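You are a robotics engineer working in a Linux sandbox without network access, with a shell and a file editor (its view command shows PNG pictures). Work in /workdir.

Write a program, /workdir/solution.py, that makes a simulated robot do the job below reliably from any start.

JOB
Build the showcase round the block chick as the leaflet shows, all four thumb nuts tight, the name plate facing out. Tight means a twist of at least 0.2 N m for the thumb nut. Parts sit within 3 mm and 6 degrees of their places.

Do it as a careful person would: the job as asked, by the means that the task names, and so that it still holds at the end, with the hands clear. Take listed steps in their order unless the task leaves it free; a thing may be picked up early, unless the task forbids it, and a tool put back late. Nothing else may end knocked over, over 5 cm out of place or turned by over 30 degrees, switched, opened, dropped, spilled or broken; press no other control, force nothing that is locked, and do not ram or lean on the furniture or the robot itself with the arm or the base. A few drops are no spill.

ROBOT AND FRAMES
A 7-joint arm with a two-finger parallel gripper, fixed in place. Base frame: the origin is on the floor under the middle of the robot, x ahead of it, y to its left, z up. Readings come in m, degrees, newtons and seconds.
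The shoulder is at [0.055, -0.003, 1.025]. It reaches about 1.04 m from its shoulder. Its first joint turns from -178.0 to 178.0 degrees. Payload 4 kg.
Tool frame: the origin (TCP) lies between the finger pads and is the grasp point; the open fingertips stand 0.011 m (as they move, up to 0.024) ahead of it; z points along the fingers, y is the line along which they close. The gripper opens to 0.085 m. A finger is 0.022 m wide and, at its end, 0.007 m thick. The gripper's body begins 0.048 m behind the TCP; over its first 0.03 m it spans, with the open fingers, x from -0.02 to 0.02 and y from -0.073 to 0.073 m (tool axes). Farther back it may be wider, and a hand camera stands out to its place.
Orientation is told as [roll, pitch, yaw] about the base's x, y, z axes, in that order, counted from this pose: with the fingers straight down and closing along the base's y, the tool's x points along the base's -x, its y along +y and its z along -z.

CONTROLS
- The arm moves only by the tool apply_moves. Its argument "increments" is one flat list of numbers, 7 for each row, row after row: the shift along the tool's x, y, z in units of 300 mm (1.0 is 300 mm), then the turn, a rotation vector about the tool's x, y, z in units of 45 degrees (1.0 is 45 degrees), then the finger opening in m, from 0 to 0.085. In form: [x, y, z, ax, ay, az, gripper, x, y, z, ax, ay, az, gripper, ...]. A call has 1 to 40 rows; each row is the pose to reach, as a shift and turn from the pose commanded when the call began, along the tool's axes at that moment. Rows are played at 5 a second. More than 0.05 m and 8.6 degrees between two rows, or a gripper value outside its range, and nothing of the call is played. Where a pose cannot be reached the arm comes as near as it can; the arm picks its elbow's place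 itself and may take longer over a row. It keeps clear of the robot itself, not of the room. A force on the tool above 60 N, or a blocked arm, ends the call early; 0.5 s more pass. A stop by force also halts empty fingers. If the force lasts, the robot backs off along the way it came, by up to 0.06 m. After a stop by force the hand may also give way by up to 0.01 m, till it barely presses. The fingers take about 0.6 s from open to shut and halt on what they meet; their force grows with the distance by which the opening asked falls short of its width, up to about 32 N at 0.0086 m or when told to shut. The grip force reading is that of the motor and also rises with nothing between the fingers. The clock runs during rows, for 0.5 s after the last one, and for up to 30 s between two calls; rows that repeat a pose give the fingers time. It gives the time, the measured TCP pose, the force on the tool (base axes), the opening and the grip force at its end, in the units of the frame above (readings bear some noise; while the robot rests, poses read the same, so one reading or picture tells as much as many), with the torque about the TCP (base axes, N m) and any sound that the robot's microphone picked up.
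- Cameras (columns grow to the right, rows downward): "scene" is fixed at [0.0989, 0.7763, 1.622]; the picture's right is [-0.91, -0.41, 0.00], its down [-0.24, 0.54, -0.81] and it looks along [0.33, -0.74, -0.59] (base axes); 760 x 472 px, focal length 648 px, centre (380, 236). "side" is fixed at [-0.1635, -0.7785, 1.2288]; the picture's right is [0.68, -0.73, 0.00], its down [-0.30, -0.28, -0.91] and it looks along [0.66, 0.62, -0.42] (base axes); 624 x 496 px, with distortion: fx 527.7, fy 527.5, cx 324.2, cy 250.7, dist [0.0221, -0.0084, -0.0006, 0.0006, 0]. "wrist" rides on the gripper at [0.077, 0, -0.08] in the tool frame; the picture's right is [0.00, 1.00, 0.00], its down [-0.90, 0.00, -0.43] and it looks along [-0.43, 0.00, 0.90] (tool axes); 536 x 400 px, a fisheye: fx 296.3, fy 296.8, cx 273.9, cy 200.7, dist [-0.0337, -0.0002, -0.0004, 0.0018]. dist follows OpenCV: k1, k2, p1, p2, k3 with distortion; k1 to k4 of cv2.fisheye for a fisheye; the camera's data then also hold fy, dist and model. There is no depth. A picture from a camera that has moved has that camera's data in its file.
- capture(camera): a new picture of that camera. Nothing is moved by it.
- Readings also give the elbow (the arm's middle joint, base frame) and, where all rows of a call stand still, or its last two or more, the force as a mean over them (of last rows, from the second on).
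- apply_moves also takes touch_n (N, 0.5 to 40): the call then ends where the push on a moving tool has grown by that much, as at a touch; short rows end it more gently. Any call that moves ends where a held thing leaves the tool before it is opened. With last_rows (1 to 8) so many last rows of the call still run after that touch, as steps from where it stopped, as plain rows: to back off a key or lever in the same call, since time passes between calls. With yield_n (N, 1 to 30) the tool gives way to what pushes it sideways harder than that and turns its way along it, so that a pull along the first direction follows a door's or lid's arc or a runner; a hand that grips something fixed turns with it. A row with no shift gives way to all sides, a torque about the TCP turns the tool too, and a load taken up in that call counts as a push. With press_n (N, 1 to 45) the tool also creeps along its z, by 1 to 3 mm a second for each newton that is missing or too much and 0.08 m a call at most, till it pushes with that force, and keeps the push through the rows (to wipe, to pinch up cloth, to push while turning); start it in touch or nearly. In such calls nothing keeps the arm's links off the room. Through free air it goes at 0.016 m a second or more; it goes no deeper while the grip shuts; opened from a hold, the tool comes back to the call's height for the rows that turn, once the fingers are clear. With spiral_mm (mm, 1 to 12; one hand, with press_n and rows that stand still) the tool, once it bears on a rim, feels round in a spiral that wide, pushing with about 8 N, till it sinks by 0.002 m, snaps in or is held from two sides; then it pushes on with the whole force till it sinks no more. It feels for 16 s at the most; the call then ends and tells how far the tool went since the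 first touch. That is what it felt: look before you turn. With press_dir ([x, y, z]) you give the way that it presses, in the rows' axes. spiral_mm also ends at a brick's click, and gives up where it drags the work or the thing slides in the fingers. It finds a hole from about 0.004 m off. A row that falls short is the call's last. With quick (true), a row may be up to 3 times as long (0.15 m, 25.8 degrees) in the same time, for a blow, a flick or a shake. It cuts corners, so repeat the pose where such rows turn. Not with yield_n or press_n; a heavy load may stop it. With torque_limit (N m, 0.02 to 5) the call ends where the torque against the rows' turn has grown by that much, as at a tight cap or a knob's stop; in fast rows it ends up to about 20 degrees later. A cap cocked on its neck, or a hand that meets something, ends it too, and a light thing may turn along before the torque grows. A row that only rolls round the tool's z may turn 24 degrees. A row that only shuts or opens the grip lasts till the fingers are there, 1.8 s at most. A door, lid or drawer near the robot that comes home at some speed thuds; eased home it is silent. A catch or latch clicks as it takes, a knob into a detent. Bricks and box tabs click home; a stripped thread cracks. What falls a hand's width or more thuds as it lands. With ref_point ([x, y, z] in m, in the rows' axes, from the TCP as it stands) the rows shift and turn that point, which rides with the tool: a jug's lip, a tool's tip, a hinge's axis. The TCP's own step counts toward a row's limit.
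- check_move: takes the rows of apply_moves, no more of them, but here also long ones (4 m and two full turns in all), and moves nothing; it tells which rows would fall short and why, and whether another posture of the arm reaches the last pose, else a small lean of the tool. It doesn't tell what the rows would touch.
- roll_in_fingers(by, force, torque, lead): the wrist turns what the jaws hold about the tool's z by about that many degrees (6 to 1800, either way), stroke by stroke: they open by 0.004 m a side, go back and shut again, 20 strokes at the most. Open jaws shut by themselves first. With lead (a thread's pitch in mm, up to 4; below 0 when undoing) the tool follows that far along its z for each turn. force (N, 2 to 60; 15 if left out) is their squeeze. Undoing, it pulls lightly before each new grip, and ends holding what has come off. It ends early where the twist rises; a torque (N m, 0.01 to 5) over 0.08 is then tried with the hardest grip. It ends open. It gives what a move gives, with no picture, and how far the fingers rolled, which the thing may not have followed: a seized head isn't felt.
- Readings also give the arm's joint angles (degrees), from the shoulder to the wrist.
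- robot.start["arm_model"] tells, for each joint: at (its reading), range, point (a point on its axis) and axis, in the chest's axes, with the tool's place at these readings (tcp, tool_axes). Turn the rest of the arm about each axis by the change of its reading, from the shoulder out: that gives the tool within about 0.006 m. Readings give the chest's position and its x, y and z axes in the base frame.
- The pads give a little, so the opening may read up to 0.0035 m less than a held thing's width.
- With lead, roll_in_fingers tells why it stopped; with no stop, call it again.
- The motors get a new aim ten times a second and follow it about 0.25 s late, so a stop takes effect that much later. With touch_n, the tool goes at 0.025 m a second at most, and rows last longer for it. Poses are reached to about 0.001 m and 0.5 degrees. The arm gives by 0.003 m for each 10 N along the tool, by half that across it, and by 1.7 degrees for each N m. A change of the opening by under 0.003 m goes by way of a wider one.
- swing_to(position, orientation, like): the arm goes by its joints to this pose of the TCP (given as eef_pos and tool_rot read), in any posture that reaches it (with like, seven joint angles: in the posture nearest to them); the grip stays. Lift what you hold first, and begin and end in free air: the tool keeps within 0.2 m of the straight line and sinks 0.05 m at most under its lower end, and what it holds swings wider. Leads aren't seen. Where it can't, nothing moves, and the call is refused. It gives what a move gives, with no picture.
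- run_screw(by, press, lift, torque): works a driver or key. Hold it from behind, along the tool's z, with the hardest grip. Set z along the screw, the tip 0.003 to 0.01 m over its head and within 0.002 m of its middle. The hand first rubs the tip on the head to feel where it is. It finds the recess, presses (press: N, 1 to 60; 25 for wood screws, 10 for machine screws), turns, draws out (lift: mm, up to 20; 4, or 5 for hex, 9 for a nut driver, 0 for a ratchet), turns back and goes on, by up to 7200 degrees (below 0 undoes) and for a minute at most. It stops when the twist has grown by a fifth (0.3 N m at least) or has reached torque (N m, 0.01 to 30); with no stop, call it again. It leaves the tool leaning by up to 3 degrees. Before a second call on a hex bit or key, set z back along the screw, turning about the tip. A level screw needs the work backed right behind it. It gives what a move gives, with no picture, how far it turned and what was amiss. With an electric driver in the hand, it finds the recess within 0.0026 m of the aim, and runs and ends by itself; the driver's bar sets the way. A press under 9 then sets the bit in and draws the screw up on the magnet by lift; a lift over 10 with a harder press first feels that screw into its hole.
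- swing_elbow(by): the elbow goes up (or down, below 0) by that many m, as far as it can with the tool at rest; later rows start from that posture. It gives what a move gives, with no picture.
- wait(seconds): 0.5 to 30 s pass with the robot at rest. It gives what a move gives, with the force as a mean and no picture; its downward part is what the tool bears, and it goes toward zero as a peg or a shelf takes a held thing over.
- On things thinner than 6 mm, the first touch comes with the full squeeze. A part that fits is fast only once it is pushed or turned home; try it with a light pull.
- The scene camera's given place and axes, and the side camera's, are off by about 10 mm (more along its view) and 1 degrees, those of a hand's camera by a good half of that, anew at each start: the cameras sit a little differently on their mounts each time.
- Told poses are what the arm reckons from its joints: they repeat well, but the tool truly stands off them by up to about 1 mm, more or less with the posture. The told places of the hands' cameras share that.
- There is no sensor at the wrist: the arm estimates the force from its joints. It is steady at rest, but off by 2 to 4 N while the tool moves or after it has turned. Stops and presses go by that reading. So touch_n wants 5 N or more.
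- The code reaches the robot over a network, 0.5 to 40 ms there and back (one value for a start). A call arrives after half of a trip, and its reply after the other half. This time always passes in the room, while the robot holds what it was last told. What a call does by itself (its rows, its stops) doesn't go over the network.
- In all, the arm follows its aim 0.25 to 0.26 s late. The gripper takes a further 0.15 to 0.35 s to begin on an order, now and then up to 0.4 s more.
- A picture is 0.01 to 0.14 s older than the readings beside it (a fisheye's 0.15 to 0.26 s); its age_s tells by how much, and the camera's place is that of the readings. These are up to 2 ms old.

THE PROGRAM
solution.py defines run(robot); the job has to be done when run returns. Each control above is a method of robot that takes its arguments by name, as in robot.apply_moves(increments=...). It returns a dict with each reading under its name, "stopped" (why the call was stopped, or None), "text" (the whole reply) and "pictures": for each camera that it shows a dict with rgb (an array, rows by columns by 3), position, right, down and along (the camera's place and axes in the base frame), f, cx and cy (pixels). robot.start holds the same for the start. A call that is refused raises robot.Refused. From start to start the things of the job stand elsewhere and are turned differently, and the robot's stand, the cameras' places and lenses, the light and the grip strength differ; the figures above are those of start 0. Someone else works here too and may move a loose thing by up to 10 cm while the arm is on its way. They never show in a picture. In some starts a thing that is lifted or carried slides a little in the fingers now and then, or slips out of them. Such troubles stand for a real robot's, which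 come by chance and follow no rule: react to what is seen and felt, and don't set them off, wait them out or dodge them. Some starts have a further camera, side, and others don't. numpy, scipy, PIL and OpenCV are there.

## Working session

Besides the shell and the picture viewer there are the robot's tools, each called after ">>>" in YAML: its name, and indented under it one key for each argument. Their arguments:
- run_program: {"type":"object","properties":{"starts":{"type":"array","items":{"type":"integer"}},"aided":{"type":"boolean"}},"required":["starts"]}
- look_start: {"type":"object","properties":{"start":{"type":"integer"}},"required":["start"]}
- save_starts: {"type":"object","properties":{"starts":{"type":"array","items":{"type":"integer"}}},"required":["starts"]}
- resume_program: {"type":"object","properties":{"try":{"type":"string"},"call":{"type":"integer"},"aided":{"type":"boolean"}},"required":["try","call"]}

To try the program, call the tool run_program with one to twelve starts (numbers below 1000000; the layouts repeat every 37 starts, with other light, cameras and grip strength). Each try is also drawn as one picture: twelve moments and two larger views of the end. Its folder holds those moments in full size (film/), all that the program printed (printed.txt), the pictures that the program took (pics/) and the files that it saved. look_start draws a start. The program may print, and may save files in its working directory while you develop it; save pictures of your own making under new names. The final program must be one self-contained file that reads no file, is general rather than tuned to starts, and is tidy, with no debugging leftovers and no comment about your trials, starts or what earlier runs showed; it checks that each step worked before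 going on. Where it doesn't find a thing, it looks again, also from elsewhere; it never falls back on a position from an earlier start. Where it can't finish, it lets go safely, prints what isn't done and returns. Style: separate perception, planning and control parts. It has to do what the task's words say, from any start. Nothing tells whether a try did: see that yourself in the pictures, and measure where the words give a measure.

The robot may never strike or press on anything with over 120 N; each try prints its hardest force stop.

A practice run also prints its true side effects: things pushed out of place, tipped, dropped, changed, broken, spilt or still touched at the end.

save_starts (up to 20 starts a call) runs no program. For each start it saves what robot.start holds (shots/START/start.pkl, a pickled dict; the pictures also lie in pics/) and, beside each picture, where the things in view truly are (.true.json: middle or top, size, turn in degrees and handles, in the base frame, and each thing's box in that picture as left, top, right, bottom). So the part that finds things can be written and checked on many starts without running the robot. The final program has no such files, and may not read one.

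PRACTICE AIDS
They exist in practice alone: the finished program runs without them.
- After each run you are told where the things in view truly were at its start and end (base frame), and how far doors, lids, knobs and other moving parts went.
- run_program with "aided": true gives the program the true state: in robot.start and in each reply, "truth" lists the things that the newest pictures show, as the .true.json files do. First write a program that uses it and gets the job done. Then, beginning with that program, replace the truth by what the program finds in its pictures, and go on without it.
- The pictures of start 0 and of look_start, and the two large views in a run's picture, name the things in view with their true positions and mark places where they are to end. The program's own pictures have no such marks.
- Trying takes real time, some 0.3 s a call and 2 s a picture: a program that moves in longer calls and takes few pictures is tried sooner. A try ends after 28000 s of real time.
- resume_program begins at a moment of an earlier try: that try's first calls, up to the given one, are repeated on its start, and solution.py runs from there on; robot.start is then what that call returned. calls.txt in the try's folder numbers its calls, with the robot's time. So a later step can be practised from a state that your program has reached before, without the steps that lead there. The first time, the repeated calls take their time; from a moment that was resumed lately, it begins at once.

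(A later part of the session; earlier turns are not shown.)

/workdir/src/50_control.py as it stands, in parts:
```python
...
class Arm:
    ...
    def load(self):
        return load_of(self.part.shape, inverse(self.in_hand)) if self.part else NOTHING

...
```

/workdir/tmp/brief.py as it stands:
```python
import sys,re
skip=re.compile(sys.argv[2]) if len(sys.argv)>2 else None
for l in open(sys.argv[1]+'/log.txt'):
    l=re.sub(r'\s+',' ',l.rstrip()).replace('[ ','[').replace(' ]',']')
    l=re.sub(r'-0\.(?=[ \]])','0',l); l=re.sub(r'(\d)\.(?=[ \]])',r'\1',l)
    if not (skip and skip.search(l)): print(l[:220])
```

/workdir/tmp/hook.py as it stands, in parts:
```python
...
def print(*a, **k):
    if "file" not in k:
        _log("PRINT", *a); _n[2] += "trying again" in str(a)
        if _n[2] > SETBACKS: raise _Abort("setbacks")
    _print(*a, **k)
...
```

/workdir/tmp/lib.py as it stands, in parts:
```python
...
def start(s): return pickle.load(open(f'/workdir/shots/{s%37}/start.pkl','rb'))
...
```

```bash
cd /workdir && python3 tmp/brief.py runs/017_start7 'survey|sight|confirm base|sink to|> apply' | cut -c1-150 | tail -n +151; python3 tmp/brief.py runs/017_start7 'survey|sight' | grep -E '> apply' | grep -vE 'touch_|touch' | sed -n '1,24p' | cut -c1-150
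```

```text
 965.7 c516 DROP pane 0
 968.7 c518 SEARCH pane [288.4 558.3 781.8] y134.7 t9.8
 974.1 c523 SWING [297.5 567.2 929.2] y-135.3 t170.0 [292.2 604.4 942.7] y-104.3 t179.9
 975.0 c525 > swing 0 {} [297.4 567.3 979.1] [-0.1 9.9 -135.4] F [5.5 -0.1 1] Tz 0.04 o85.1 g0.2 J [-67 64 -125 -83 126]
1010.8 c541 SWING [673.7 86.3 964.1] y-135.0 t165.0 [667.5 92.1 964] y-135.1 t164.9
1011.7 c543 > swing 0 {} [673.9 85.8 1014.4] [0.3 14.7 -134.7] F [-3.1 -3.4 -2] Tz 0.12 o85.1 g0.0 J [-50 62 -153 -73 -158]
1055.8 c557 SWING [296.8 565.8 925.9] y-135.0 t170.0 [298.4 595.9 925.8] y-104.7 t179.7
1056.7 c559 > swing 0 {} [297.1 566 975.9] [0 9.8 -135] F [5.2 1.2 0.7] Tz -0.05 o85.1 g0.1 J [-67 64 -125 -83 126]
1074.8 c562 FOUND True pane [264.4 532.7 770] y71.0 t90.1 ERR[-0.1 -0.5 3] dy-64.0 TILT90
1074.8 c562 MOUNT pane cpu 146 real 2082
1074.8 c562 PINCH cost 11.3 tip [47.8 0 81] lean 26 askew 60 tilt 30 roll 101 open 35
1074.8 c562 GRASP pane lean 63 at [54.2 16 93.8] open 35
1098.1 c563 SWING [294.4 466.7 837.7] y-18.5 t149.8 [296.7 499.8 924.9] y-59.7 t159.8
1099.0 c565 > swing 0 {} [294.5 466.7 975] [30.4 -0.1 -18.4] F [-0.5 -1.5 -0.4] Tz 0.09 o35.3 g0.1 J [-56 109 -140 -29 -116]
1117.4 c568 v138 confirm pane True q0.82/108 d [-0.8 -1.6 0] ERR[-0.9 -2.2 3] dy-63.9 TILT90
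1122.2 c571 held 14.0 g41.6
1125.1 c572 SET DOWN
1129.7 c574 v139 hand pane q0.86/49 n10 tool d[-1.2 0.4 5.9] r[-0.4 -0.6 -0.8] ERR[-0.3 -2.2 1.5] dy0.1 TILT178
1132.9 c576 v140 hand pane q0.81/48 n10 tool d[0.4 0.3 -0.1] r[0.1 0 0.1] ERR[0 -1.2 2.2] dy-0.3 TILT178
1139.9 c579 GRASP pane lean 0 at [0 0 90.9] open 22
1142.3 c581 v141 confirm pane True q1.00/52 d [-0.8 1.7 0] ERR[-0.6 0.5 1.8] dy0.3 TILT180
1146.7 c584 held 4.0 g39.3
1151.4 c585 SWING [448.4 379.4 999.9] y-134.8 t179.8 [436.4 394.5 998.4] y-125.9 t179.6
1152.3 c587 > swing 0 {} [448 379.7 1049.6] [0 -0.3 -134.9] F [6.2 1.6 0.2] Tz -0.25 o4.0 g39.1 J [-70 59 -135 -98 153]
1171.8 c590 v142 hand pane q0.93/54 n1 tool d[0.7 0.1 -0.1] r[0 0.9 -0.1] ERR[-0.2 0.5 2.7] dy-0.5 TILT180
1177.1 c593 v143 hand pane q0.92/38 n1 tool d[0 0.2 0] r[-0.1 0.1 0.1] ERR[-0.1 0.6 2.3] dy0.2 TILT179
1182.3 c595 v144 hand pane q1.00/27 n1 tool d[-0.3 0.1 0] r[-0.1 0 0.2] ERR[-0.1 -0.3 2.3] dy0.3 TILT179
1182.3 c595 lower True pane
1185.2 c598 GRASP pane lean 0 at [0 0 90.9] open 22
1188.0 c599 SWING [337.4 604.8 902.4] y-44.8 t178.9 [409.3 497.2 922.4] y-93.9 t179.1
1188.9 c601 > swing 0 {} [337.4 605.2 974.6] [-1.2 0.2 -44.7] F [-3.2 1.2 -2.2] Tz 0.1 o22.0 g0.2 J [-54 23 -133 -103 -120]
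1206.9 c604 v146 confirm pane False q0.40/52 d [-0.6 1.1 0] ERR[-1.3 -3.2 2] dy0.2 TILT4
1206.9 c604 PRINT pane: it isn't where it was; trying again
1206.9 c604 SEARCH pane [335 603.3 751.5] y135.2 t1.1
1212.4 c609 SWING [344 612.3 929.2] y-135.0 t170.0 [323.7 612.9 940.7] y-107.0 t179.2
1213.3 c611 > swing 0 {} [344.6 612.1 978.8] [-0.2 10 -135] F [0.6 2.6 -0.2] Tz -0.29 o85.1 g0.1 J [-63 46 -124 -88 137]
1231.9 c614 FOUND False pane [340.4 609.4 751.3] y135.1 t0.0 ERR[3.4 2.4 1.8] dy0.1 TILT4
1231.9 c614 GRASP pane lean 0 at [0 0 90.9] open 22
1236.8 c616 v150 confirm pane True q0.75/52 d [0 -0.4 0] ERR[3.4 2 1.8] dy0.1 TILT4
1241.3 c619 held 4.0 g39.0
1244.0 c621 DROP pane 0
1246.7 c623 SEARCH pane [337.9 605.4 781.1] y135.3 t7.2
1252.1 c629 FOUND False pane [330.4 600.6 751.3] y135.1 t0.0 ERR[-3.6 -1.4 1.8] dy0.1 TILT4
1252.1 c629 MOUNT pane cpu 156 real 2475
1252.1 c629 GRASP pane lean 0 at [0 0 90.9] open 22
1257.3 c631 v154 confirm pane False q0.48/52 d [-2 2.2 0] ERR[-3.6 -1.4 1.8] dy0.1 TILT4
1262.1 c634 held 4.0 g39.0
1265.8 c636 v155 hand pane q0.96/57 n10 tool d[1.1 -0.4 15.9] r[-0.3 0.6 0.1] ERR[-1.2 0.5 -13.7] dy0.4 TILT1
1265.8 c636 PRINT pane: it has slid in the fingers; trying again
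1265.8 c636 SET DOWN
1269.7 c638 v156 hand pane q0.98/55 n10 tool d[-1.1 0.1 23.1] r[-0.8 1.2 -0.4] ERR[-3.2 1.4 -37.6] dy-0.6 TILT1
1271.5 c640 v157 hand pane q0.98/54 n1 tool d[0 0.1 0.2] r[-0.1 0 0] ERR[-4.7 1.5 -37.6] dy-0.0 TILT2
1277.9 c643 SEARCH pane [335.3 604.4 751.3] y134.9 t0.0
1283.4 c649 FOUND False pane [338.6 601.8 751.3] y135.0 t0.0 ERR[-0.4 0.8 1.8] dy-0.0
1283.4 c649 MOUNT pane cpu 158 real 2552
1283.4 c649 GRASP pane lean 0 at [0 0 90.9] open 22
1288.6 c651 v161 confirm pane False q0.48/52 d [1.2 -1.1 0] ERR[-0.4 0.8 1.8] dy-0.0
1293.4 c654 held 4.0 g38.0
1297.4 c656 v162 hand pane q0.90/52 n1 tool d[1.4 -0.2 -0.1] r[0.2 0.9 0.1] ERR[-0.3 0.2 1.9] dy-0.3
1302.8 c659 v163 hand pane q0.90/40 n1 tool d[0.2 0.2 0] r[0 0 -0.2] ERR[-0.2 -0.3 2.1] dy0.2 TILT1
1308.0 c661 v164 hand pane q0.85/26 n10 tool d[-0.1 0.1 0] r[-0.1 -0.1 -0.1] ERR[0.1 -0.3 2.3] dy0.3
1308.0 c661 lower True pane
1312.8 c665 PRINT Not in place or not tight: bearing, turntable, chick, post, post, post, post, pane, pane, pane, pane, lid, nut, nut, nut, nut, name 
1312.8 c665 END real 2620
 101.5 c62 > apply 8 {} [253.1 318.9 829.7] [0.5 31.3 -140.5] F [3.2 -0.5 -1.8] Tz 0.17 o46.4 g0.0 J [-36 145 116 40 -147]
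 123.8 c64 > apply 2 {} [259.2 322.3 816.2] [0.5 31.3 -140.5] F [3.9 -0.8 -1.9] Tz 0.23 o46.4 g0.0 J [-36 144 120 42 -150]
 127.2 c66 > apply 1 {} [277.5 336.8 778.8] [0.6 31.3 -140] F [-0.6 0 0.4] Tz 0.03 o22.0 g42.7 J [-35 142 128 48 -152]
 128.5 c67 > apply 12 {} [277.4 337 849.1] [0.6 31.3 -140.1] F [0.2 1.2 -1.6] Tz -0.06 o22.0 g42.5 J [-34 139 110 32 -135]
 131.4 c68 > apply 32 {} [577.4 80.2 887.7] [-0.4 -59.8 90.3] F [-5.5 0.2 -0.7] Tz -0.65 o22.0 g42.7 J [-37 83 -29 64 -58]
 138.6 c70 > apply 13 {} [576.4 88.9 887.8] [-0.9 -52.9 89] F [-4 -1.9 -1.1] Tz -0.29 o22.0 g42.0 J [-37 87 -27 58 -62]
 146.3 c73 > apply 1 {} [577.1 88.4 844.7] [-0.2 -52.7 88.5] F [-2.1 1.4 -1.9] Tz -0.2 o34.4 g0.1 J [-35 87 -26 55 -60]
 147.8 c74 > apply 4 {} [575.9 40.4 877.5] [-0.3 -52.6 88.5] F [-1.5 -1 -1.2] Tz -0.14 o34.4 g0.1 J [-34 84 -25 63 -60]
 305.0 c185 > apply 8 {} [445.6 510.6 836.9] [-5.8 -14.3 -118.7] F [-1.4 -0.9 -0.3] Tz -0.07 o50.4 g0.1 J [-37 15 31 106 3]
 321.9 c187 > apply 3 {} [442.6 506.3 824.2] [-6.1 -16 -118.7] F [-0.1 -1 0.4] Tz -0.1 o50.4 g0.1 J [-37 13 31 107 4]
 325.7 c189 > apply 1 {} [430.7 495.9 781.5] [-6.6 -19.2 -118.3] F [-2 1.4 -1.6] Tz 0.04 o22.0 g42.8 J [-36 17 31 105 3]
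 327.0 c190 > apply 11 {} [430.4 495.8 852.7] [-6.1 -18.3 -118.5] F [-0.7 1 -1.7] Tz 0.09 o22.0 g43.2 J [-36 14 30 111 3]
 329.8 c191 > apply 24 {} [567.8 97 846.4] [0.2 60.2 -179.6] F [3.4 1 -2] Tz -0.14 o22.0 g43.1 J [14 142 -15 -66 -14]
 341.4 c194 > apply 1 {} [568.1 97 799.5] [-0.2 60.6 179.5] F [-0.6 1.2 -1.1] Tz -0.09 o34.0 g0.0 J [12 141 -17 -74 -17]
 342.5 c195 > apply 4 {} [541 96.8 815.5] [-0.2 60.7 179.7] F [0.5 2.3 -0.6] Tz -0.31 o34.0 g0.1 J [-29 145 -26 -92 14]
 594.6 c307 > apply 16 {} [141.3 498.4 839.6] [29.8 0.2 -46.4] F [4.8 0.3 0.8] Tz 0.06 o39.6 g0.0 J [-66 114 -88 -70 148]
 616.5 c309 > apply 2 {} [146.2 502.1 826] [29.8 0.3 -46] F [5.2 1.4 1.2] Tz -0.03 o39.6 g0.1 J [-64 114 -85 -69 147]
 619.8 c311 > apply 1 {} [161.9 518.8 791] [30.9 0.3 -46.2] F [0.7 -1.8 5.3] Tz 0.0 o10.1 g43.0 J [-60 113 -79 -68 145]
 621.1 c312 > apply 12 {} [192 512.5 856.4] [30.1 0.4 -46.1] F [0 0.5 -0.8] Tz -0.02 o4.0 g39.1 J [-67 112 -88 -67 157]
 624.0 c313 > apply 17 {} [184.7 512.7 995.8] [22.9 0.1 -46.5] F [2 -1.2 -0.1] Tz 0.18 o4.0 g39.2 J [-116 94 -85 -118 175]
 627.4 c314 > apply 2 {} [184.9 512.7 995.4] [22.8 0.2 -46.7] F [0.2 -0.3 -0.1] Tz 0.04 o4.0 g39.5 J [-116 94 -85 -118 175]
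 645.2 c316 > apply 4 {} [163.7 520.9 1000.8] [0 -0.6 -45.3] F [-4.6 -1.9 -0.6] Tz 0.1 o4.0 g39.2 J [-58 69 -144 -86 -150]
 646.5 c317 > apply 7 {} [163.7 520.5 897.4] [0 -0.6 -45.3] F [-3.1 -1.3 -3] Tz 0.21 o4.0 g39.0 J [-55 80 -139 -72 -155]
 654.0 c322 > apply 2 {} [161.3 517.2 875.4] [0.2 -0.6 -42] F [3.1 -1.2 -2.5] Tz -0.06 o4.0 g39.1 J [-54 83 -138 -69 -153]
```

```bash
cd /workdir && python3 -c "
import pickle,numpy as np
np.set_printoptions(precision=4,suppress=True)
s=pickle.load(open('shots/0/start.pkl','rb')); m=s['arm_model']; print(m)"; ls runs/017_start7 | grep -E 'v10[0-9]'; cat tmp/show.py
```

```text
{'at': [-61.67, 13.2, 2.92, 81.31, -0.66, 85.49, -115.39], 'range': [[-175.0, 175.0], [-126.0, 126.0], [-175.0, 175.0], [2.0, 145.0], [-175.0, 175.0], [-117.0, 117.0], [-175.0, 175.0]], 'point': [[0.06, 0.0, -0.1284], [0.0553, -0.0025, 0.0], [0.0725, -0.0479, 0.2048], [0.101, -0.0874, 0.4096], [0.196, -0.2723, 0.3932], [0.2416, -0.3676, 0.3849], [0.2417, -0.3676, 0.2174]], 'axis': [[0.0, 0.0, 1.0], [0.8802, 0.4746, 0.0], [-0.1084, 0.201, -0.9736], [0.9026, 0.4304, -0.0116], [-0.4283, 0.9002, 0.0783], [0.903, 0.4296, -0.0002], [0.0001, 0.0003, 1.0]], 'slides': [False, False, False, False, False, False, False], 'tcp': [0.2417, -0.3676, 0.0754], 'tool_axes': [[-1.0, -0.001, 0.0001], [-0.001, 1.0, -0.0003], [-0.0001, -0.0003, -1.0]]}
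v100_grasp.pkl
v101_set_down.pkl
v102_set_down.pkl
v103_set_down.pkl
v104_set_down.pkl
v105_set_down.pkl
v106_set_down.pkl
v107_set_down.pkl
v108_set_down.pkl
v109_view_from.pkl
exec(open('tmp/lib.py').read())
ims=[]
for a in sys.argv[2:]:
    d,n=a.split(':'); r=pickle.load(open(glob.glob(f'runs/{d}/v{int(n):03d}*.pkl')[0],'rb')); im=r['pictures']['wrist']['rgb'][:,:,::-1].copy()
    cv2.putText(im,a,(4,16),0,0.6,(255,0,255),1); ims.append(im)
mosaic(ims,int(sys.argv[1]))
```

```bash
cd /workdir; wc -l src/*; cat tmp/build.sh; cat tmp/hook.py; cat tmp/x_drop.py; cat tmp/ed.py
```

```text
   93 src/10_geometry.py
  261 src/20_models.py
  404 src/30_perception.py
  252 src/35_scene.py
  370 src/40_planning.py
  137 src/50_control.py
  397 src/60_job.py
 1914 total
#!/bin/bash
cd /workdir
if [ "$1" = final ]; then cat src/*.py > solution.py; else cat src/*.py tmp/hook.py "$@" > solution.py; fi
python3 -c "import ast;ast.parse(open('solution.py').read())" && wc -l solution.py


# ---- DEV HOOK
import pickle, time, traceback
np.set_printoptions(precision=1, suppress=True, linewidth=200)
_L = open("log.txt", "w"); _B = {}; _n = [0, 0, 0]
_KEY = {"base": BASE, "lid": LID, "turntable": TURNTABLE, "post": POST, "pane": PANE, "bearing": BEARING, "plate": PLATE, "nut": NUT, "chick": CHICK}
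class _Abort(BaseException): pass
def _log(*a):
    b = _B.get("b"); t = b.arm.reply.get("time_s", 0) if b else 0
    print(f"{t:6.1f} c{_n[1]}", *a, file=_L, flush=True)
def _p(m): return "None" if m is None else f"{m[:3,3]*1000} y{yaw_of(m):.1f} t{tilt_of(m):.1f}"
def _true(part):
    T = _B.get("truth") or []
    T = T["things"] if isinstance(T, dict) else T
    C = [t for t in T if any(k in t["name"] and s is part.shape for k, s in _KEY.items())]
    if not C: return ""
    c = carry(part.pose, [0, {BASE: -0.01, CHICK: 0.004}.get(part.shape, 0), part.shape.height / 2])
    t = min(C, key=lambda t: np.linalg.norm(t["centre"] - c)); r = part.shape.repeat
    if part.shape is NUT and np.linalg.norm(t["centre"] - c) > 0.03: return ""
    return f"ERR{(c - t['centre'])*1000}" + (f" dy{(yaw_of(part.pose) - t['yaw'] + r/2) % r - r/2:.1f}" if r else "") + (f" TILT{t['tilt']}" if t["tilt"] else "")
class _Robot:
    def __init__(s, r): s.r = r; s.start = r.start; s.Refused = r.Refused
    def __getattr__(s, k):
        def f(**kw):
            _n[1] += 1
            try: r = getattr(s.r, k)(**kw)
            except s.Refused as e: _log("REFUSED", k, e); raise
            if r.get("truth"): _B["truth"] = r["truth"]
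            if k != "capture":
                txt = r["text"]; snd = [l for l in txt.split("\n") if "sound" in l.lower() or "heard" in l.lower()]
                if r["stopped"] or snd or k != "apply_moves" or VERBOSE:
                    _log("   >", k[:5], len(kw.get("increments", [])) // 7, {a[:5]: b for a, b in kw.items() if a in ("by", "touch_n")}, np.array(r["eef_pos"]) * 1000, np.array(r["tool_rot"]), "F", np.array(r["contact_force"]), "Tz", r["wrist_torque"][2], f"o{r['opening']*1000:.1f} g{r['grasp_force']}", "J", np.round(r["joint angles"]).astype(int)[2:], (r["stopped"] or "").replace("stopped in ", "").replace("the force on the tool changed by as much as was asked", "touch")[:60], snd or "", r.get("fingers rolled", ""))
                if r.get("time_s", 0) > LIMIT: raise _Abort("time")
            return r
        return f
def _state(b):
    names = {s: k for k, s in _KEY.items()}
    return dict(parts=[(names[m.shape], m.pose, m is not p, m.held) for p in b.scene.parts for m in p.members], tray=b.scene.tray.pose, mount=b.scene.camera.mount, gains=b.scene.camera.gains,
                holders=[([k for k, s in _KEY.items() if HOLDERS.get(s) is p.shape][0], p.pose) for p in b.scene.holders], in_hand=b.arm.in_hand, tool=b.arm.tool, call=_n[1], filled=len(b.done))
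def _wrap(cls, name, before=None, after=None):
    old = getattr(cls, name)
    def new(self, *a, **k):
        ctx = before(self, *a, **k) if before else None
        r = old(self, *a, **k)
        if after: after(self, r, ctx, *a, **k)
        return r
    setattr(cls, name, new)
def _look(b, v, ctx):
    import inspect
    who = [f.function for f in inspect.stack(0)[2:5] if f.function not in ("new", "<listcomp>", "<lambda>", "<genexpr>")][0]
    _n[0] += 1
    pic = dict(rgb=v.rgb, position=v.told[:3, 3], right=v.told[:3, 0], down=v.told[:3, 1], along=v.told[:3, 2], f=v.focal[0], fy=v.focal[1], cx=v.centre[0], cy=v.centre[1], dist=v.distortion)
    pickle.dump(dict(pictures=dict(wrist=pic), arm=dict(opening=v.opening), truth=_B.get("truth"), state=_state(b)), open(f"v{_n[0]:03d}_{who}.pkl", "wb"))
_wrap(Builder, "look", after=_look)
_fit = fit; _last = []
def fit(parts, *a, **k):
    _fit(parts, *a, **k); _last.append(parts[0]); del _last[:-90]
def _q(m): return next((f"q{p.quality:.2f}/{p.edges_seen}" for p in _last if p.pose is m), f"best q{max(p.quality for p in _last):.2f}")
def _pre(self, part, *a): _last.clear(); return getattr(part, "pose", None)
_wrap(Scene, "confirm", _pre, lambda s, r, c, p, v: _log(f"  v{_n[0]} confirm", p.shape.name, r, _q(_last[-1].pose), "d", (_last[-1].position - c[:3, 3]) * 1000, _true(p)))
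_wrap(Scene, "sight", _pre, lambda s, r, c, sh, local, v: _log(f"  v{_n[0]} sight", sh.name, _q(r), "NONE" if r is None else (r[:3, 3] - (s.base.pose @ local)[:3, 3]) * 1000, "" if r is None else _true(Part(sh, r))))
_sih = see_in_hand
def see_in_hand(part, view, tool, *a):
    _last.clear(); r = _sih(part, view, tool, *a)
    _log(f"  v{_n[0]} hand", part.shape.name, _q(r), f"n{len(_last)}", "NONE" if r is None else f"tool d{(r[:3, 3] - part.position) @ tool[:3, :3] * 1000} r{turn_between(inverse(tool) @ part.pose, inverse(tool) @ r)} " + _true(part.at(r)))
    return r
def _survey(b, r, ctx):
    _log("mount", b.scene.camera.mount[:3, 3] * 1000, turn_between(np.eye(4), b.scene.camera.mount), "tray", _p(b.scene.tray.pose))
    _B["truth"] = b.robot.start.get("truth")
    for p in b.scene.parts: _log("  survey", p.shape.name, _p(p.pose), f"q{p.quality:.2f}", _true(p))
_wrap(Builder, "survey", after=_survey)
_wrap(Builder, "search", lambda b, p, *a: _log("SEARCH", p.shape.name, _p(p.pose)), lambda b, r, c, p, *a: _log("FOUND", p.fallen, p.shape.name, _p(p.pose), _true(p)))
_wrap(Builder, "grasp", lambda b, p, g, o, *a: g is None or _log("GRASP", p.shape.name, f"lean {tilt_of(g @ DOWN):.0f} at", g[:3, 3] * 1000, f"open {o*1000:.0f}"), lambda b, r, c, p, *a: _log("   held", f"{b.arm.opening*1000:.1f} g{b.arm.reply['grasp_force']}"))
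_wrap(Builder, "sink", after=lambda b, r, c, p, level, *a: _log(f"   sink to {level*1000:.1f}: {r*1000:.1f}"))
_wrap(Builder, "lower", after=lambda b, r, c, p, *a: _log("   lower", r, p.shape.name))
_bp = best_pinch
def best_pinch(scene, part, targets):
    r = _bp(scene, part, targets)
    if r is None: _log("PINCH none"); return r
    place, b, af, o = r; tool = place @ b
    _log(f"PINCH cost {best_pinch.cost:.1f} tip", backed(af, -0.0235)[:3, 3] * 1000, f"lean {tilt_of(af @ DOWN):.0f} askew {np.linalg.norm(turn_between(b, af)):.0f} tilt {tilt_of(tool @ DOWN):.0f} roll {roll_of(tool):.0f} open {o*1000:.0f}")
    return r
_wrap(Builder, "stand_up", lambda b, p: globals().update(VERBOSE=True), lambda *a: globals().update(VERBOSE=False))
_wrap(Builder, "relocate", lambda b, p: _log("RELOCATE", p.shape.name))
_wrap(Builder, "set_down", lambda b: _log("SET DOWN"))
_wrap(Builder, "mount", lambda b, p, s: _log("MOUNT", p.shape.name, f"cpu {time.process_time():.0f} real {time.time() - _B['t0']:.0f}"))
_wrap(Arm, "swing", lambda a, room, goal: _log("SWING", _p(goal), _p(a.tool)))
_wrap(Builder, "__init__", after=lambda b, *a: _B.update(b=b))
for _name in ("turn_nut", "screw"):
    _wrap(Builder, _name, lambda b, *a: (globals().update(VERBOSE=True), _log("SCREW", _p(b.arm.tool), _p(a[0].pose) if isinstance(a[0], Part) else _p(a[1])))[0], lambda *a: globals().update(VERBOSE=False))
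_print = print
def print(*a, **k):
    if "file" not in k:
        _log("PRINT", *a); _n[2] += "trying again" in str(a)
        if _n[2] > SETBACKS: raise _Abort("setbacks")
    _print(*a, **k)
_run = run
def run(robot):
    _B["t0"] = time.time()
    try: _run(_Robot(robot))
    except _Abort as e: _log("ABORT", e); _print("ABORT", e)
    except Exception: _log(traceback.format_exc()); raise
    _log("END real", round(time.time() - _B["t0"]))
VERBOSE, LIMIT, SETBACKS = False, 1400, 8


# ---- experiment: topple things on purpose and rescue them
import random
SETBACKS, LIMIT = 20, 1500
def _dbuild(self):
    self.survey(); sc, arm = self.scene, self.arm
    rnd = random.Random(int(abs(sc.base.position[0] * 1e6)))
    seats = dict(LEAFLET)
    def nearest(shape): return min(sc.all(shape), key=lambda p: np.linalg.norm(p.position - SHOULDER))
    def topple(part, seat):
        self.fetch(part, seat)
        arm.move(raised(arm.command, 0.03), 0.01)
        a = rnd.choice([0, 180]) if part.shape is PANE else rnd.uniform(0, 360)
        fr = upright(part.middle, yaw_of(part.pose) + a)
        arm.move(fr @ pose((0, -0.002, 0)) @ about("x", rnd.uniform(6, 10) if part.shape is PANE else rnd.uniform(18, 25)) @ inverse(fr) @ arm.command)
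        _log("DROP", part.shape.name, a)
        arm.release(0.06)
        self.lost.append(part)
    for shape in (POST, PANE):
        for k, seat in enumerate(seats[shape]):
            part = nearest(shape)
            if DROPS(shape, k): self.persist(part, lambda: topple(part, seat))
            self.persist(part, lambda: self.mount(part, seat))
Builder.build = _dbuild
def DROPS(shape, k): return shape is PANE or k in (0, 3)
def sub(f,a,b):
    f='/workdir/src/'+[x for x in __import__('os').listdir('/workdir/src') if x.startswith(f)][0]
    s=open(f).read(); assert s.count(a)==1,(f,a,s.count(a)); open(f,'w').write(s.replace(a,b))
```

```bash
cd /workdir; cat src/10_geometry.py src/20_models.py
```

```text
"""Builds the showcase round the block chick.

Sections: geometry, models of the parts and the hand, perception, planning, control, and the job.
Poses are 4 x 4 matrices in the base frame, in metres; angles are in degrees.
"""
from functools import lru_cache
from itertools import chain

import cv2
import numpy as np
from scipy.ndimage import gaussian_filter
from scipy.spatial import cKDTree
from scipy.spatial.transform import Rotation

MM = 0.001
UP = np.array([0.0, 0.0, 1.0])
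RANDOM = np.random.default_rng(0)


# ======================================================================== geometry

def pose(position=(0, 0, 0), axes=np.eye(3)):
    result = np.eye(4)
    result[:3, :3], result[:3, 3] = axes, position
    return result


def about(axis, angle):
    """The turn about the x, y or z axis, as a pose."""
    first, second = {"x": (1, 2), "y": (2, 0), "z": (0, 1)}[axis]
    cos, sin, result = np.cos(np.radians(angle)), np.sin(np.radians(angle)), np.eye(4)
    result[[first, first, second, second], [first, second, first, second]] = cos, -sin, sin, cos
    return result


def inverse(frame):
    return pose(-frame[:3, :3].T @ frame[:3, 3], frame[:3, :3].T)


def carry(frame, points):
    return np.asarray(points, float) @ frame[:3, :3].T + frame[:3, 3]


def shifted(frame, by):
    return pose(frame[:3, 3] + by, frame[:3, :3])


def raised(frame, by):
    return shifted(frame, by * UP)


def backed(frame, by):
    return shifted(frame, -by * frame[:3, 2])


def yaw_of(frame):
    """The turn about the vertical, taken from the y axis, which a lean about that axis leaves alone."""
    return np.degrees(np.arctan2(-frame[0, 1], frame[1, 1]))


def tilt_of(frame):
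    return np.degrees(np.arccos(np.clip(frame[2, 2], -1, 1)))


def upright(position, yaw=0.0):
    return pose(position) @ about("z", yaw)


def distance(first, second):
    return np.linalg.norm(first[:3, 3] - second[:3, 3])


def turn_between(first, second):
    """The rotation vector that takes the first pose to the second, in the axes of the first."""
    return Rotation.from_matrix(first[:3, :3].T @ second[:3, :3]).as_rotvec(degrees=True)


def blend(first, second, share):
    turn = Rotation.from_rotvec(share * turn_between(first, second), degrees=True).as_matrix()
    return pose(first[:3, 3] + share * (second[:3, 3] - first[:3, 3]), first[:3, :3] @ turn)


def pivoted(frame, turn, point):
    """The pose, turned in its own axes about a point of its own frame."""
    return frame @ pose(point) @ turn @ pose(-np.asarray(point))


def wrap(angle):
    return (angle + 180) % 360 - 180


def ramp(value, zero, one):
    return np.clip((value - zero) / (one - zero), 0, 1)


# ======================================================================== models
# Figures are in mm. A part's frame has its origin in the middle of its underside; its front is -y.
# A solid is a row (x0, x1, y0, y1, z0, z1, round). An edge sample is a row of its point, the normals
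# of its two faces, the colour mix that falls across it, and whether it also shows from above as a crease.

BRIGHT = np.array([0.33, 0.33, 0.33, 0.0])  # weights of red, green, blue and yellowness
WARM = np.array([0.7, 0.0, -0.7, 0.0])
RED = np.array([0.8, -0.4, -0.4, 0.0])
GOLD = np.array([0.0, 0.0, 0.0, 1.0])
MINT = np.array([-0.2, 0.8, -0.2, 0.0])
GREEN = np.array([-0.6, 1.0, -0.3, 0.0])
ANY = np.zeros(4)

ROD_PLACES = [(68, 68), (-68, 68), (-68, -68), (68, -68)]
ROD_TOP = 134
SLOT_Y = -96


def box(x0, x1, y0, y1, z0, z1):
    return [x0, x1, y0, y1, z0, z1, 0]


def slab(half_x, half_y, z0, z1, y=0):
    return box(-half_x, half_x, y - half_y, y + half_y, z0, z1)


def disc(radius, z0, z1, x=0, y=0):
    return [x - radius, x + radius, y - radius, y + radius, z0, z1, 1]


def samples(points, first, second, mix, crease=False):
    columns = np.broadcast_arrays(np.asarray(points, float) * MM, first, second)
    return np.hstack([*columns, np.tile([*mix, crease], (len(points), 1))])


def circle(radius, x=0, y=0, count=32):
    """An outline, as points and outward normals."""
    angles = np.arange(count) * 2 * np.pi / count
    normals = np.stack([np.cos(angles), np.sin(angles)], 1)
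    return normals * radius + (x, y), normals


def polygon(corners, step):
    points, normals = [], []
    for start, end in zip(np.array(corners, float), np.roll(corners, -1, 0)):
        length = np.linalg.norm(end - start)
        count = max(1, int(length / step))
        points += [start + (end - start) * (k + 1) / (count + 1) for k in range(count)]
        normals += [np.array([end[1] - start[1], start[0] - end[0]]) / length] * count
    return np.array(points), np.array(normals)


def rectangle(solid, step):
    x0, x1, y0, y1 = solid[:4]
    return polygon([(x0, y0), (x1, y0), (x1, y1), (x0, y1)], step)


def sides(xs, ys, axis):
    """Two opposite sides of a rectangle, which face along the axis."""
    points = np.array([(x, y) for x in xs for y in ys])
    return points, np.sign(points) * axis


def fourfold(corners, step):
    turns = ([[1, 0], [0, 1]], [[0, 1], [-1, 0]], [[-1, 0], [0, -1]], [[0, -1], [1, 0]])
    return polygon(np.vstack([np.array(corners) @ turn for turn in turns]), step)


def edge(outline, height, mix, face=1, crease=False, hole=False):
    """The samples of an outline at a height, as the edge of a face that looks up (1) or down (-1)."""
    points, normals = (np.pad(values, ((0, 0), (0, 1))) for values in outline)
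    return samples(points + height * UP, face * UP, -normals if hole else normals, mix, crease)


def prism(outline, bottom, top, mix, hole=False):
    return np.vstack([edge(outline, top, mix, hole=hole), edge(outline, bottom, mix, face=-1, hole=hole)])


def uprights(solid, step, mix, crease=False):
    heights = np.arange(solid[4] + step / 2, solid[5], step)
    return np.vstack([samples([(x, y, z) for z in heights], [sx, 0, 0], [0, sy, 0], mix, crease)
                      for x, sx in zip(solid[0:2], (-1, 1)) for y, sy in zip(solid[2:4], (-1, 1))])


def block(solid, step, mix):
    return np.vstack([prism(rectangle(solid, step), solid[4], solid[5], mix), uprights(solid, step, mix)])


def skin(solid, step=4):
    """Points on the top and the sides of a solid."""
    x0, x1, y0, y1, z0, z1, is_round = solid
    axes = [np.linspace(a, b, 2 + int((b - a) / step)) for a, b in ((x0, x1), (y0, y1), (z0, z1))]
    points = np.stack(np.meshgrid(*axes), -1).reshape(-1, 3)
    points = points[np.isin(points[:, 0], (x0, x1)) | np.isin(points[:, 1], (y0, y1)) | (points[:, 2] == z1)]
    if is_round:
        middle = np.array([x0 + x1, y0 + y1]) / 2
        offset = points[:, :2] - middle
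        points[:, :2] = middle + offset * (np.abs(offset).max(1) / (np.hypot(*offset.T) + 1e-9))[:, None]
    return points * MM


def corners_of(boxes):
    return np.stack([boxes[:, (x, y, z)] for x in (0, 1) for y in (2, 3) for z in (4, 5)], 1)


def within(half_x, half_y, y=0):
    return lambda u, v: (abs(u) < half_x) & (abs(v - y) < half_y)


def border(inner_x, inner_y, width):
    return lambda u, v: within(inner_x + width, inner_y + width)(u, v) & ~within(inner_x, inner_y)(u, v)


def annulus(inner, outer):
    return lambda u, v: (np.hypot(u, v) >= inner) & (np.hypot(u, v) < outer)


class Shape:
    """What a thing is like: its solids, its edges, and the pattern of colours by which it is found.

    pattern: rows (colour, height, weight, region). repeat: the turn after which it looks the same (0 if round).
    held_edges: those that show in the hand, if they differ. agreement: the least share of its edges that a true find has.
    fallen_edges: those that show however it lies. patches: its colour then, and how many pixels wide that is at most.
    marks: a colour and the points of its surface that have it; they tell its front from its other sides.
    """

    def __init__(self, name, solids, edges=(), pattern=(), repeat=360, held_edges=(), fallen_edges=(), agreement=0.55,
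                 patches=None, marks=None, one_colour=False, clear=False):
        self.name, self.pattern, self.repeat, self.agreement = name, pattern, repeat, agreement
        self.patches, self.marks, self.one_colour, self.clear = patches, marks, one_colour, clear
        self.solids = np.array(solids, float) * ([MM] * 6 + [1])
        self.edges = np.vstack([np.zeros((0, 14)), *edges])
        self.held_edges, self.fallen_edges = (np.vstack(edges) if edges else self.edges for edges in (held_edges, fallen_edges))
        self.skin = np.vstack([skin(solid) for solid in solids])
        self.corners = corners_of(self.solids).reshape(-1, 3)
        self.height = self.solids[:, 5].max()
        self.radius = np.hypot(self.skin[:, 0], self.skin[:, 1]).max()


TRAY_HALF = (390, 156)
MAT_OVER_TABLE = 9
TRAY = Shape(
    "tray",
    [slab(394, 2, -9, 7, y) for y in (-158, 158)] + [box(x - 2, x + 2, -160, 160, -9, 7) for x in (-392, 392)],
    [prism(rectangle(slab(*TRAY_HALF, 0, 0), 14), 0, 6, WARM, hole=True)],
    [("blue", 0, 1, border(360, 126, 28)), ("blue", 0, -1, border(394, 160, 28))], repeat=180, agreement=0.4)

SLOT_SOLID = slab(40.5, 7.7, 18, 26, SLOT_Y)
SLOT = Shape(
    "slot", [SLOT_SOLID],
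    [edge(rectangle(SLOT_SOLID, 7), 26, BRIGHT, crease=True),
     edge(rectangle(slab(37, 3.2, 0, 0, SLOT_Y), 7), 26, BRIGHT, crease=True, hole=True)])

BASE = Shape(
    "base",
    [box(-88, 88, -108, 88, 0, 18), slab(79, 56.6, 18, 21), slab(56.6, 79, 18, 21), SLOT_SOLID, disc(4, 21, 41)]
    + [disc(2.5, 18, ROD_TOP, x, y) for x, y in ROD_PLACES],
    [prism(rectangle(box(-88, 88, -108, 88, 0, 0), 8), 0, 18, WARM),
     prism(fourfold([(56.6, -79), (56.6, -56.6), (79, -56.6)], 7), 18, 21, -WARM), SLOT.edges]
    + [edge(circle(2.5, x, y, 12), ROD_TOP, BRIGHT) for x, y in ROD_PLACES],
    [("dark", 20, 0.6, lambda u, v: within(76, 76)(u, v) & (np.hypot(u, v) > 50) & (np.minimum(abs(u), abs(v)) < 55)),
     ("brown", 20, 0.4, lambda u, v: within(86, 12, -94)(u, v) & (abs(u) > 44)),
     ("dark", 20, -0.5, border(82, 82, 16))])

BEARING = Shape(
    "bearing", [disc(21, 0, 10)],
    [edge(circle(21, count=48), 10, BRIGHT, crease=True), edge(circle(5.1, count=16), 10, BRIGHT, crease=True, hole=True)],
    [("white", 10, 1, annulus(7, 19)), ("white", 10, -1, annulus(24, 30))], repeat=0)

TURNTABLE = Shape(
    "turntable", [disc(48, 0, 6), disc(22.6, 6, 18), disc(3, 18, 27)],
    [prism(circle(48, count=72), 0, 6, RED), edge(circle(3, count=12), 27, -RED)],
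    [("red", 5, 1, annulus(24, 46)), ("red", 5, -1, annulus(52, 62))], repeat=0)

CHICK_YELLOW = [slab(12.8, 12.8, 30, 54), slab(12.4, 20.6, 5, 30), slab(20.4, 12.5, 5, 30), slab(4.5, 4.5, 14, 29, 24)]
CHICK_BEAK = slab(4, 4, 34, 43, -16)
CHICK = Shape(
    "chick", CHICK_YELLOW + [CHICK_BEAK, box(-12, 12, -20, 4, 0, 5)],
    [block(solid, 3, GOLD) for solid in CHICK_YELLOW] + [block(CHICK_BEAK, 2, RED)],
    [("gold", 20, 0.5, within(16, 16)), ("gold", 50, 0.5, within(11, 11)), ("gold", 20, -0.3, annulus(36, 44)),
     ("red", 38, 0.3, within(4, 4, -16))], agreement=0.5, one_colour=True,
    marks=("red", [(0, -16.5, 43.5), (0, -20.5, 38.5)]))

ROD_TIP = Shape("rod tip", [disc(2.5, -10, 0)], [edge(circle(2.5, count=32), 0, BRIGHT)], repeat=0)

POST_TOP = [edge(fourfold([(3.7, -10.2), (10.2, -10.2), (10.2, -3.7), (5.8, -3.7), (5.8, 3.7)], 2), 100, BRIGHT, crease=True),
            edge(rectangle(slab(3.2, 3.2, 0, 0), 2.5), 100, BRIGHT, crease=True, hole=True)]
POST_RAILS = [np.vstack(rows) for rows in zip(sides((-9, -6, 6, 9), (-11, 11), (0, 1)), sides((-11, 11), (-9, -6, 6, 9), (1, 0)))]
POST = Shape(
    "post", [slab(11, 11, 0, 100)], POST_TOP,
    [("white", 100, 1, lambda u, v: within(11, 11)(u, v) & (np.minimum(abs(u), abs(v)) > 3)),
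     ("white", 100, -1, border(14, 14, 6)), ("blue", 0, 0.4, border(14, 14, 6))], repeat=90,
    held_edges=[*POST_TOP, uprights(slab(11, 11, 0, 60), 6, ANY),
                edge(fourfold([(4, -11), (11, -11), (11, -4)], 1.4), 0, ANY, face=-1)],
    fallen_edges=[uprights(slab(11, 11, 0, 100), 9, ANY, crease=True),
                  *(edge(POST_RAILS, height, ANY, face, crease=True) for height, face in ((0, -1), (100, 1)))],
    patches=("white", 45))

PANE_SIDES = sides(np.linspace(-57, 57, 16), (-2.2, 2.2), (0, 1))
PANE_ENDS = sides((-61.5, 61.5), np.linspace(-0.6, 0.6, 10), (1, 0))
PANE = Shape(
    "pane", [slab(61.5, 2, 0, 95)], [edge(PANE_SIDES, 95, MINT, crease=True), prism(PANE_ENDS, 0, 95, MINT)],
    [("mint", 95, 1, within(60, 2.1)), ("mint", 95, -1, border(63, 5, 5)), ("blue", 0, 0.4, border(63, 10, 15))],
    repeat=180, clear=True,
    held_edges=[prism(PANE_SIDES, 0, 95, ANY), edge(PANE_ENDS, 95, ANY, crease=True), edge(PANE_ENDS, 0, MINT, face=-1),
                uprights(slab(61.5, 2.2, 0, 80), 10, MINT)],
    fallen_edges=[*(prism(PANE_SIDES, z, z + 1, GREEN) for z in (-0.5, 94.5)),
                  *(uprights(box(x, x + 1, -2.2, 2.2, 0, 95), 8, GREEN) for x in (-62, 61))],
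    patches=("green", 11))
PANE_RIM = Shape("rim", [slab(64, 4.5, z - 3, z + 3) for z in (0, 95)] + [box(x - 3, x + 3, -4.5, 4.5, 0, 95) for x in (-61, 61)])

LID = Shape(
    "lid", [slab(82, 82, 0, 8.5), disc(13.5, 8.5, 24), disc(16, 24, 32)],
    [prism(rectangle(slab(82, 82, 0, 0), 8), 0, 8.5, WARM), edge(rectangle(slab(54, 54, 0, 0), 8), 8.5, WARM, crease=True, hole=True),
     edge(circle(16), 32, GOLD)],
    [("brown", 8, 1, border(57, 57, 23)), ("brown", 8, -0.5, border(38, 38, 13)), ("brown", 8, -0.5, border(85, 85, 10))],
    repeat=90)

NUT = Shape(
    "nut", [disc(13.2, 0, 11), disc(8, 11, 14)],
    [edge(circle(13.8, count=56), 11.5, GOLD), edge(circle(12, count=24), 0, GOLD, face=-1)],
    [("gold", 4, 1, annulus(0, 11)), ("gold", 4, -1, annulus(19, 24))], repeat=0, agreement=0.45,
    held_edges=[edge(circle(14.4, count=56), 11.5, GOLD), edge(circle(13.3, count=56), 4.5, ANY, face=-1)])

PLATE_EDGES = [edge(rectangle(slab(36, 2.3, 0, 0), 3), 27.5, GOLD), uprights(slab(36, 2.3, 8, 28), 2, GOLD)]
PLATE = Shape(
    "name plate", [slab(36, 2, 0, 28)], PLATE_EDGES,
    [("gold", 25, 1, within(35, 2.1)), ("gold", 25, -1, lambda u, v: within(42, 17)(u, v) & (abs(v) > 11))], repeat=180,
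    held_edges=[*PLATE_EDGES, edge(rectangle(slab(34, 2.3, 0, 0), 3), 0, GOLD, face=-1)])

HOLDERS = {POST: Shape("stud", [disc(3, 0, 16)]), PANE: Shape("rack", [slab(43, 6.5, 0, 15)], clear=True),
           PLATE: Shape("rack", [slab(26, 6, 0, 6)], clear=True)}

WIDEST = 0.085
FINGER_HALF_WIDTH = 0.011
CAMERA_PLACE = np.array([0.077, 0.0, -0.08])
CAMERA_AXIS = np.array([-0.43, 0.0, 0.903])


def tip_lead(opening):
    """How far the fingertips stand ahead of the TCP."""
    return np.interp(opening, [0, 0.027, 0.042, 0.06, 0.085], [0.024, 0.0234, 0.0218, 0.0185, 0.011])


@lru_cache
def hand_boxes(opening, shut_to):
    """The hand's half on the side of +y as it shuts, in the tool frame; the first four boxes are the finger."""
    inner, pad, tip, root = shut_to / 2 / MM, opening / 2 / MM, tip_lead(shut_to) / MM, tip_lead(opening) / MM
    return np.array([
        (-11, 11, inner, pad + 8, root - 18, tip), (-11, 11, inner, pad + 13, root - 38, tip - 18),
        (-14, 14, inner + 2, pad + 31, root - 58, tip - 38), (-20, 20, inner + 2, max(pad + 31, 64), -98, min(tip - 56, -40)),
        (-20, 20, 0, 45, -330, -48), (-38, 38, 0, 42, -330, -98), (-54, 0, 0, 24, -330, -80), (60, 104, 0, 22, -330, -78),
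        (0, 60, 0, 22, -330, -98), (-42, 92, 0, 46, -330, -133)]) * MM


@lru_cache
def hand_corners(opening, shut_to):
    corners = corners_of(hand_boxes(opening, shut_to))
    return np.hstack([corners, corners * (1, -1, 1)])
```

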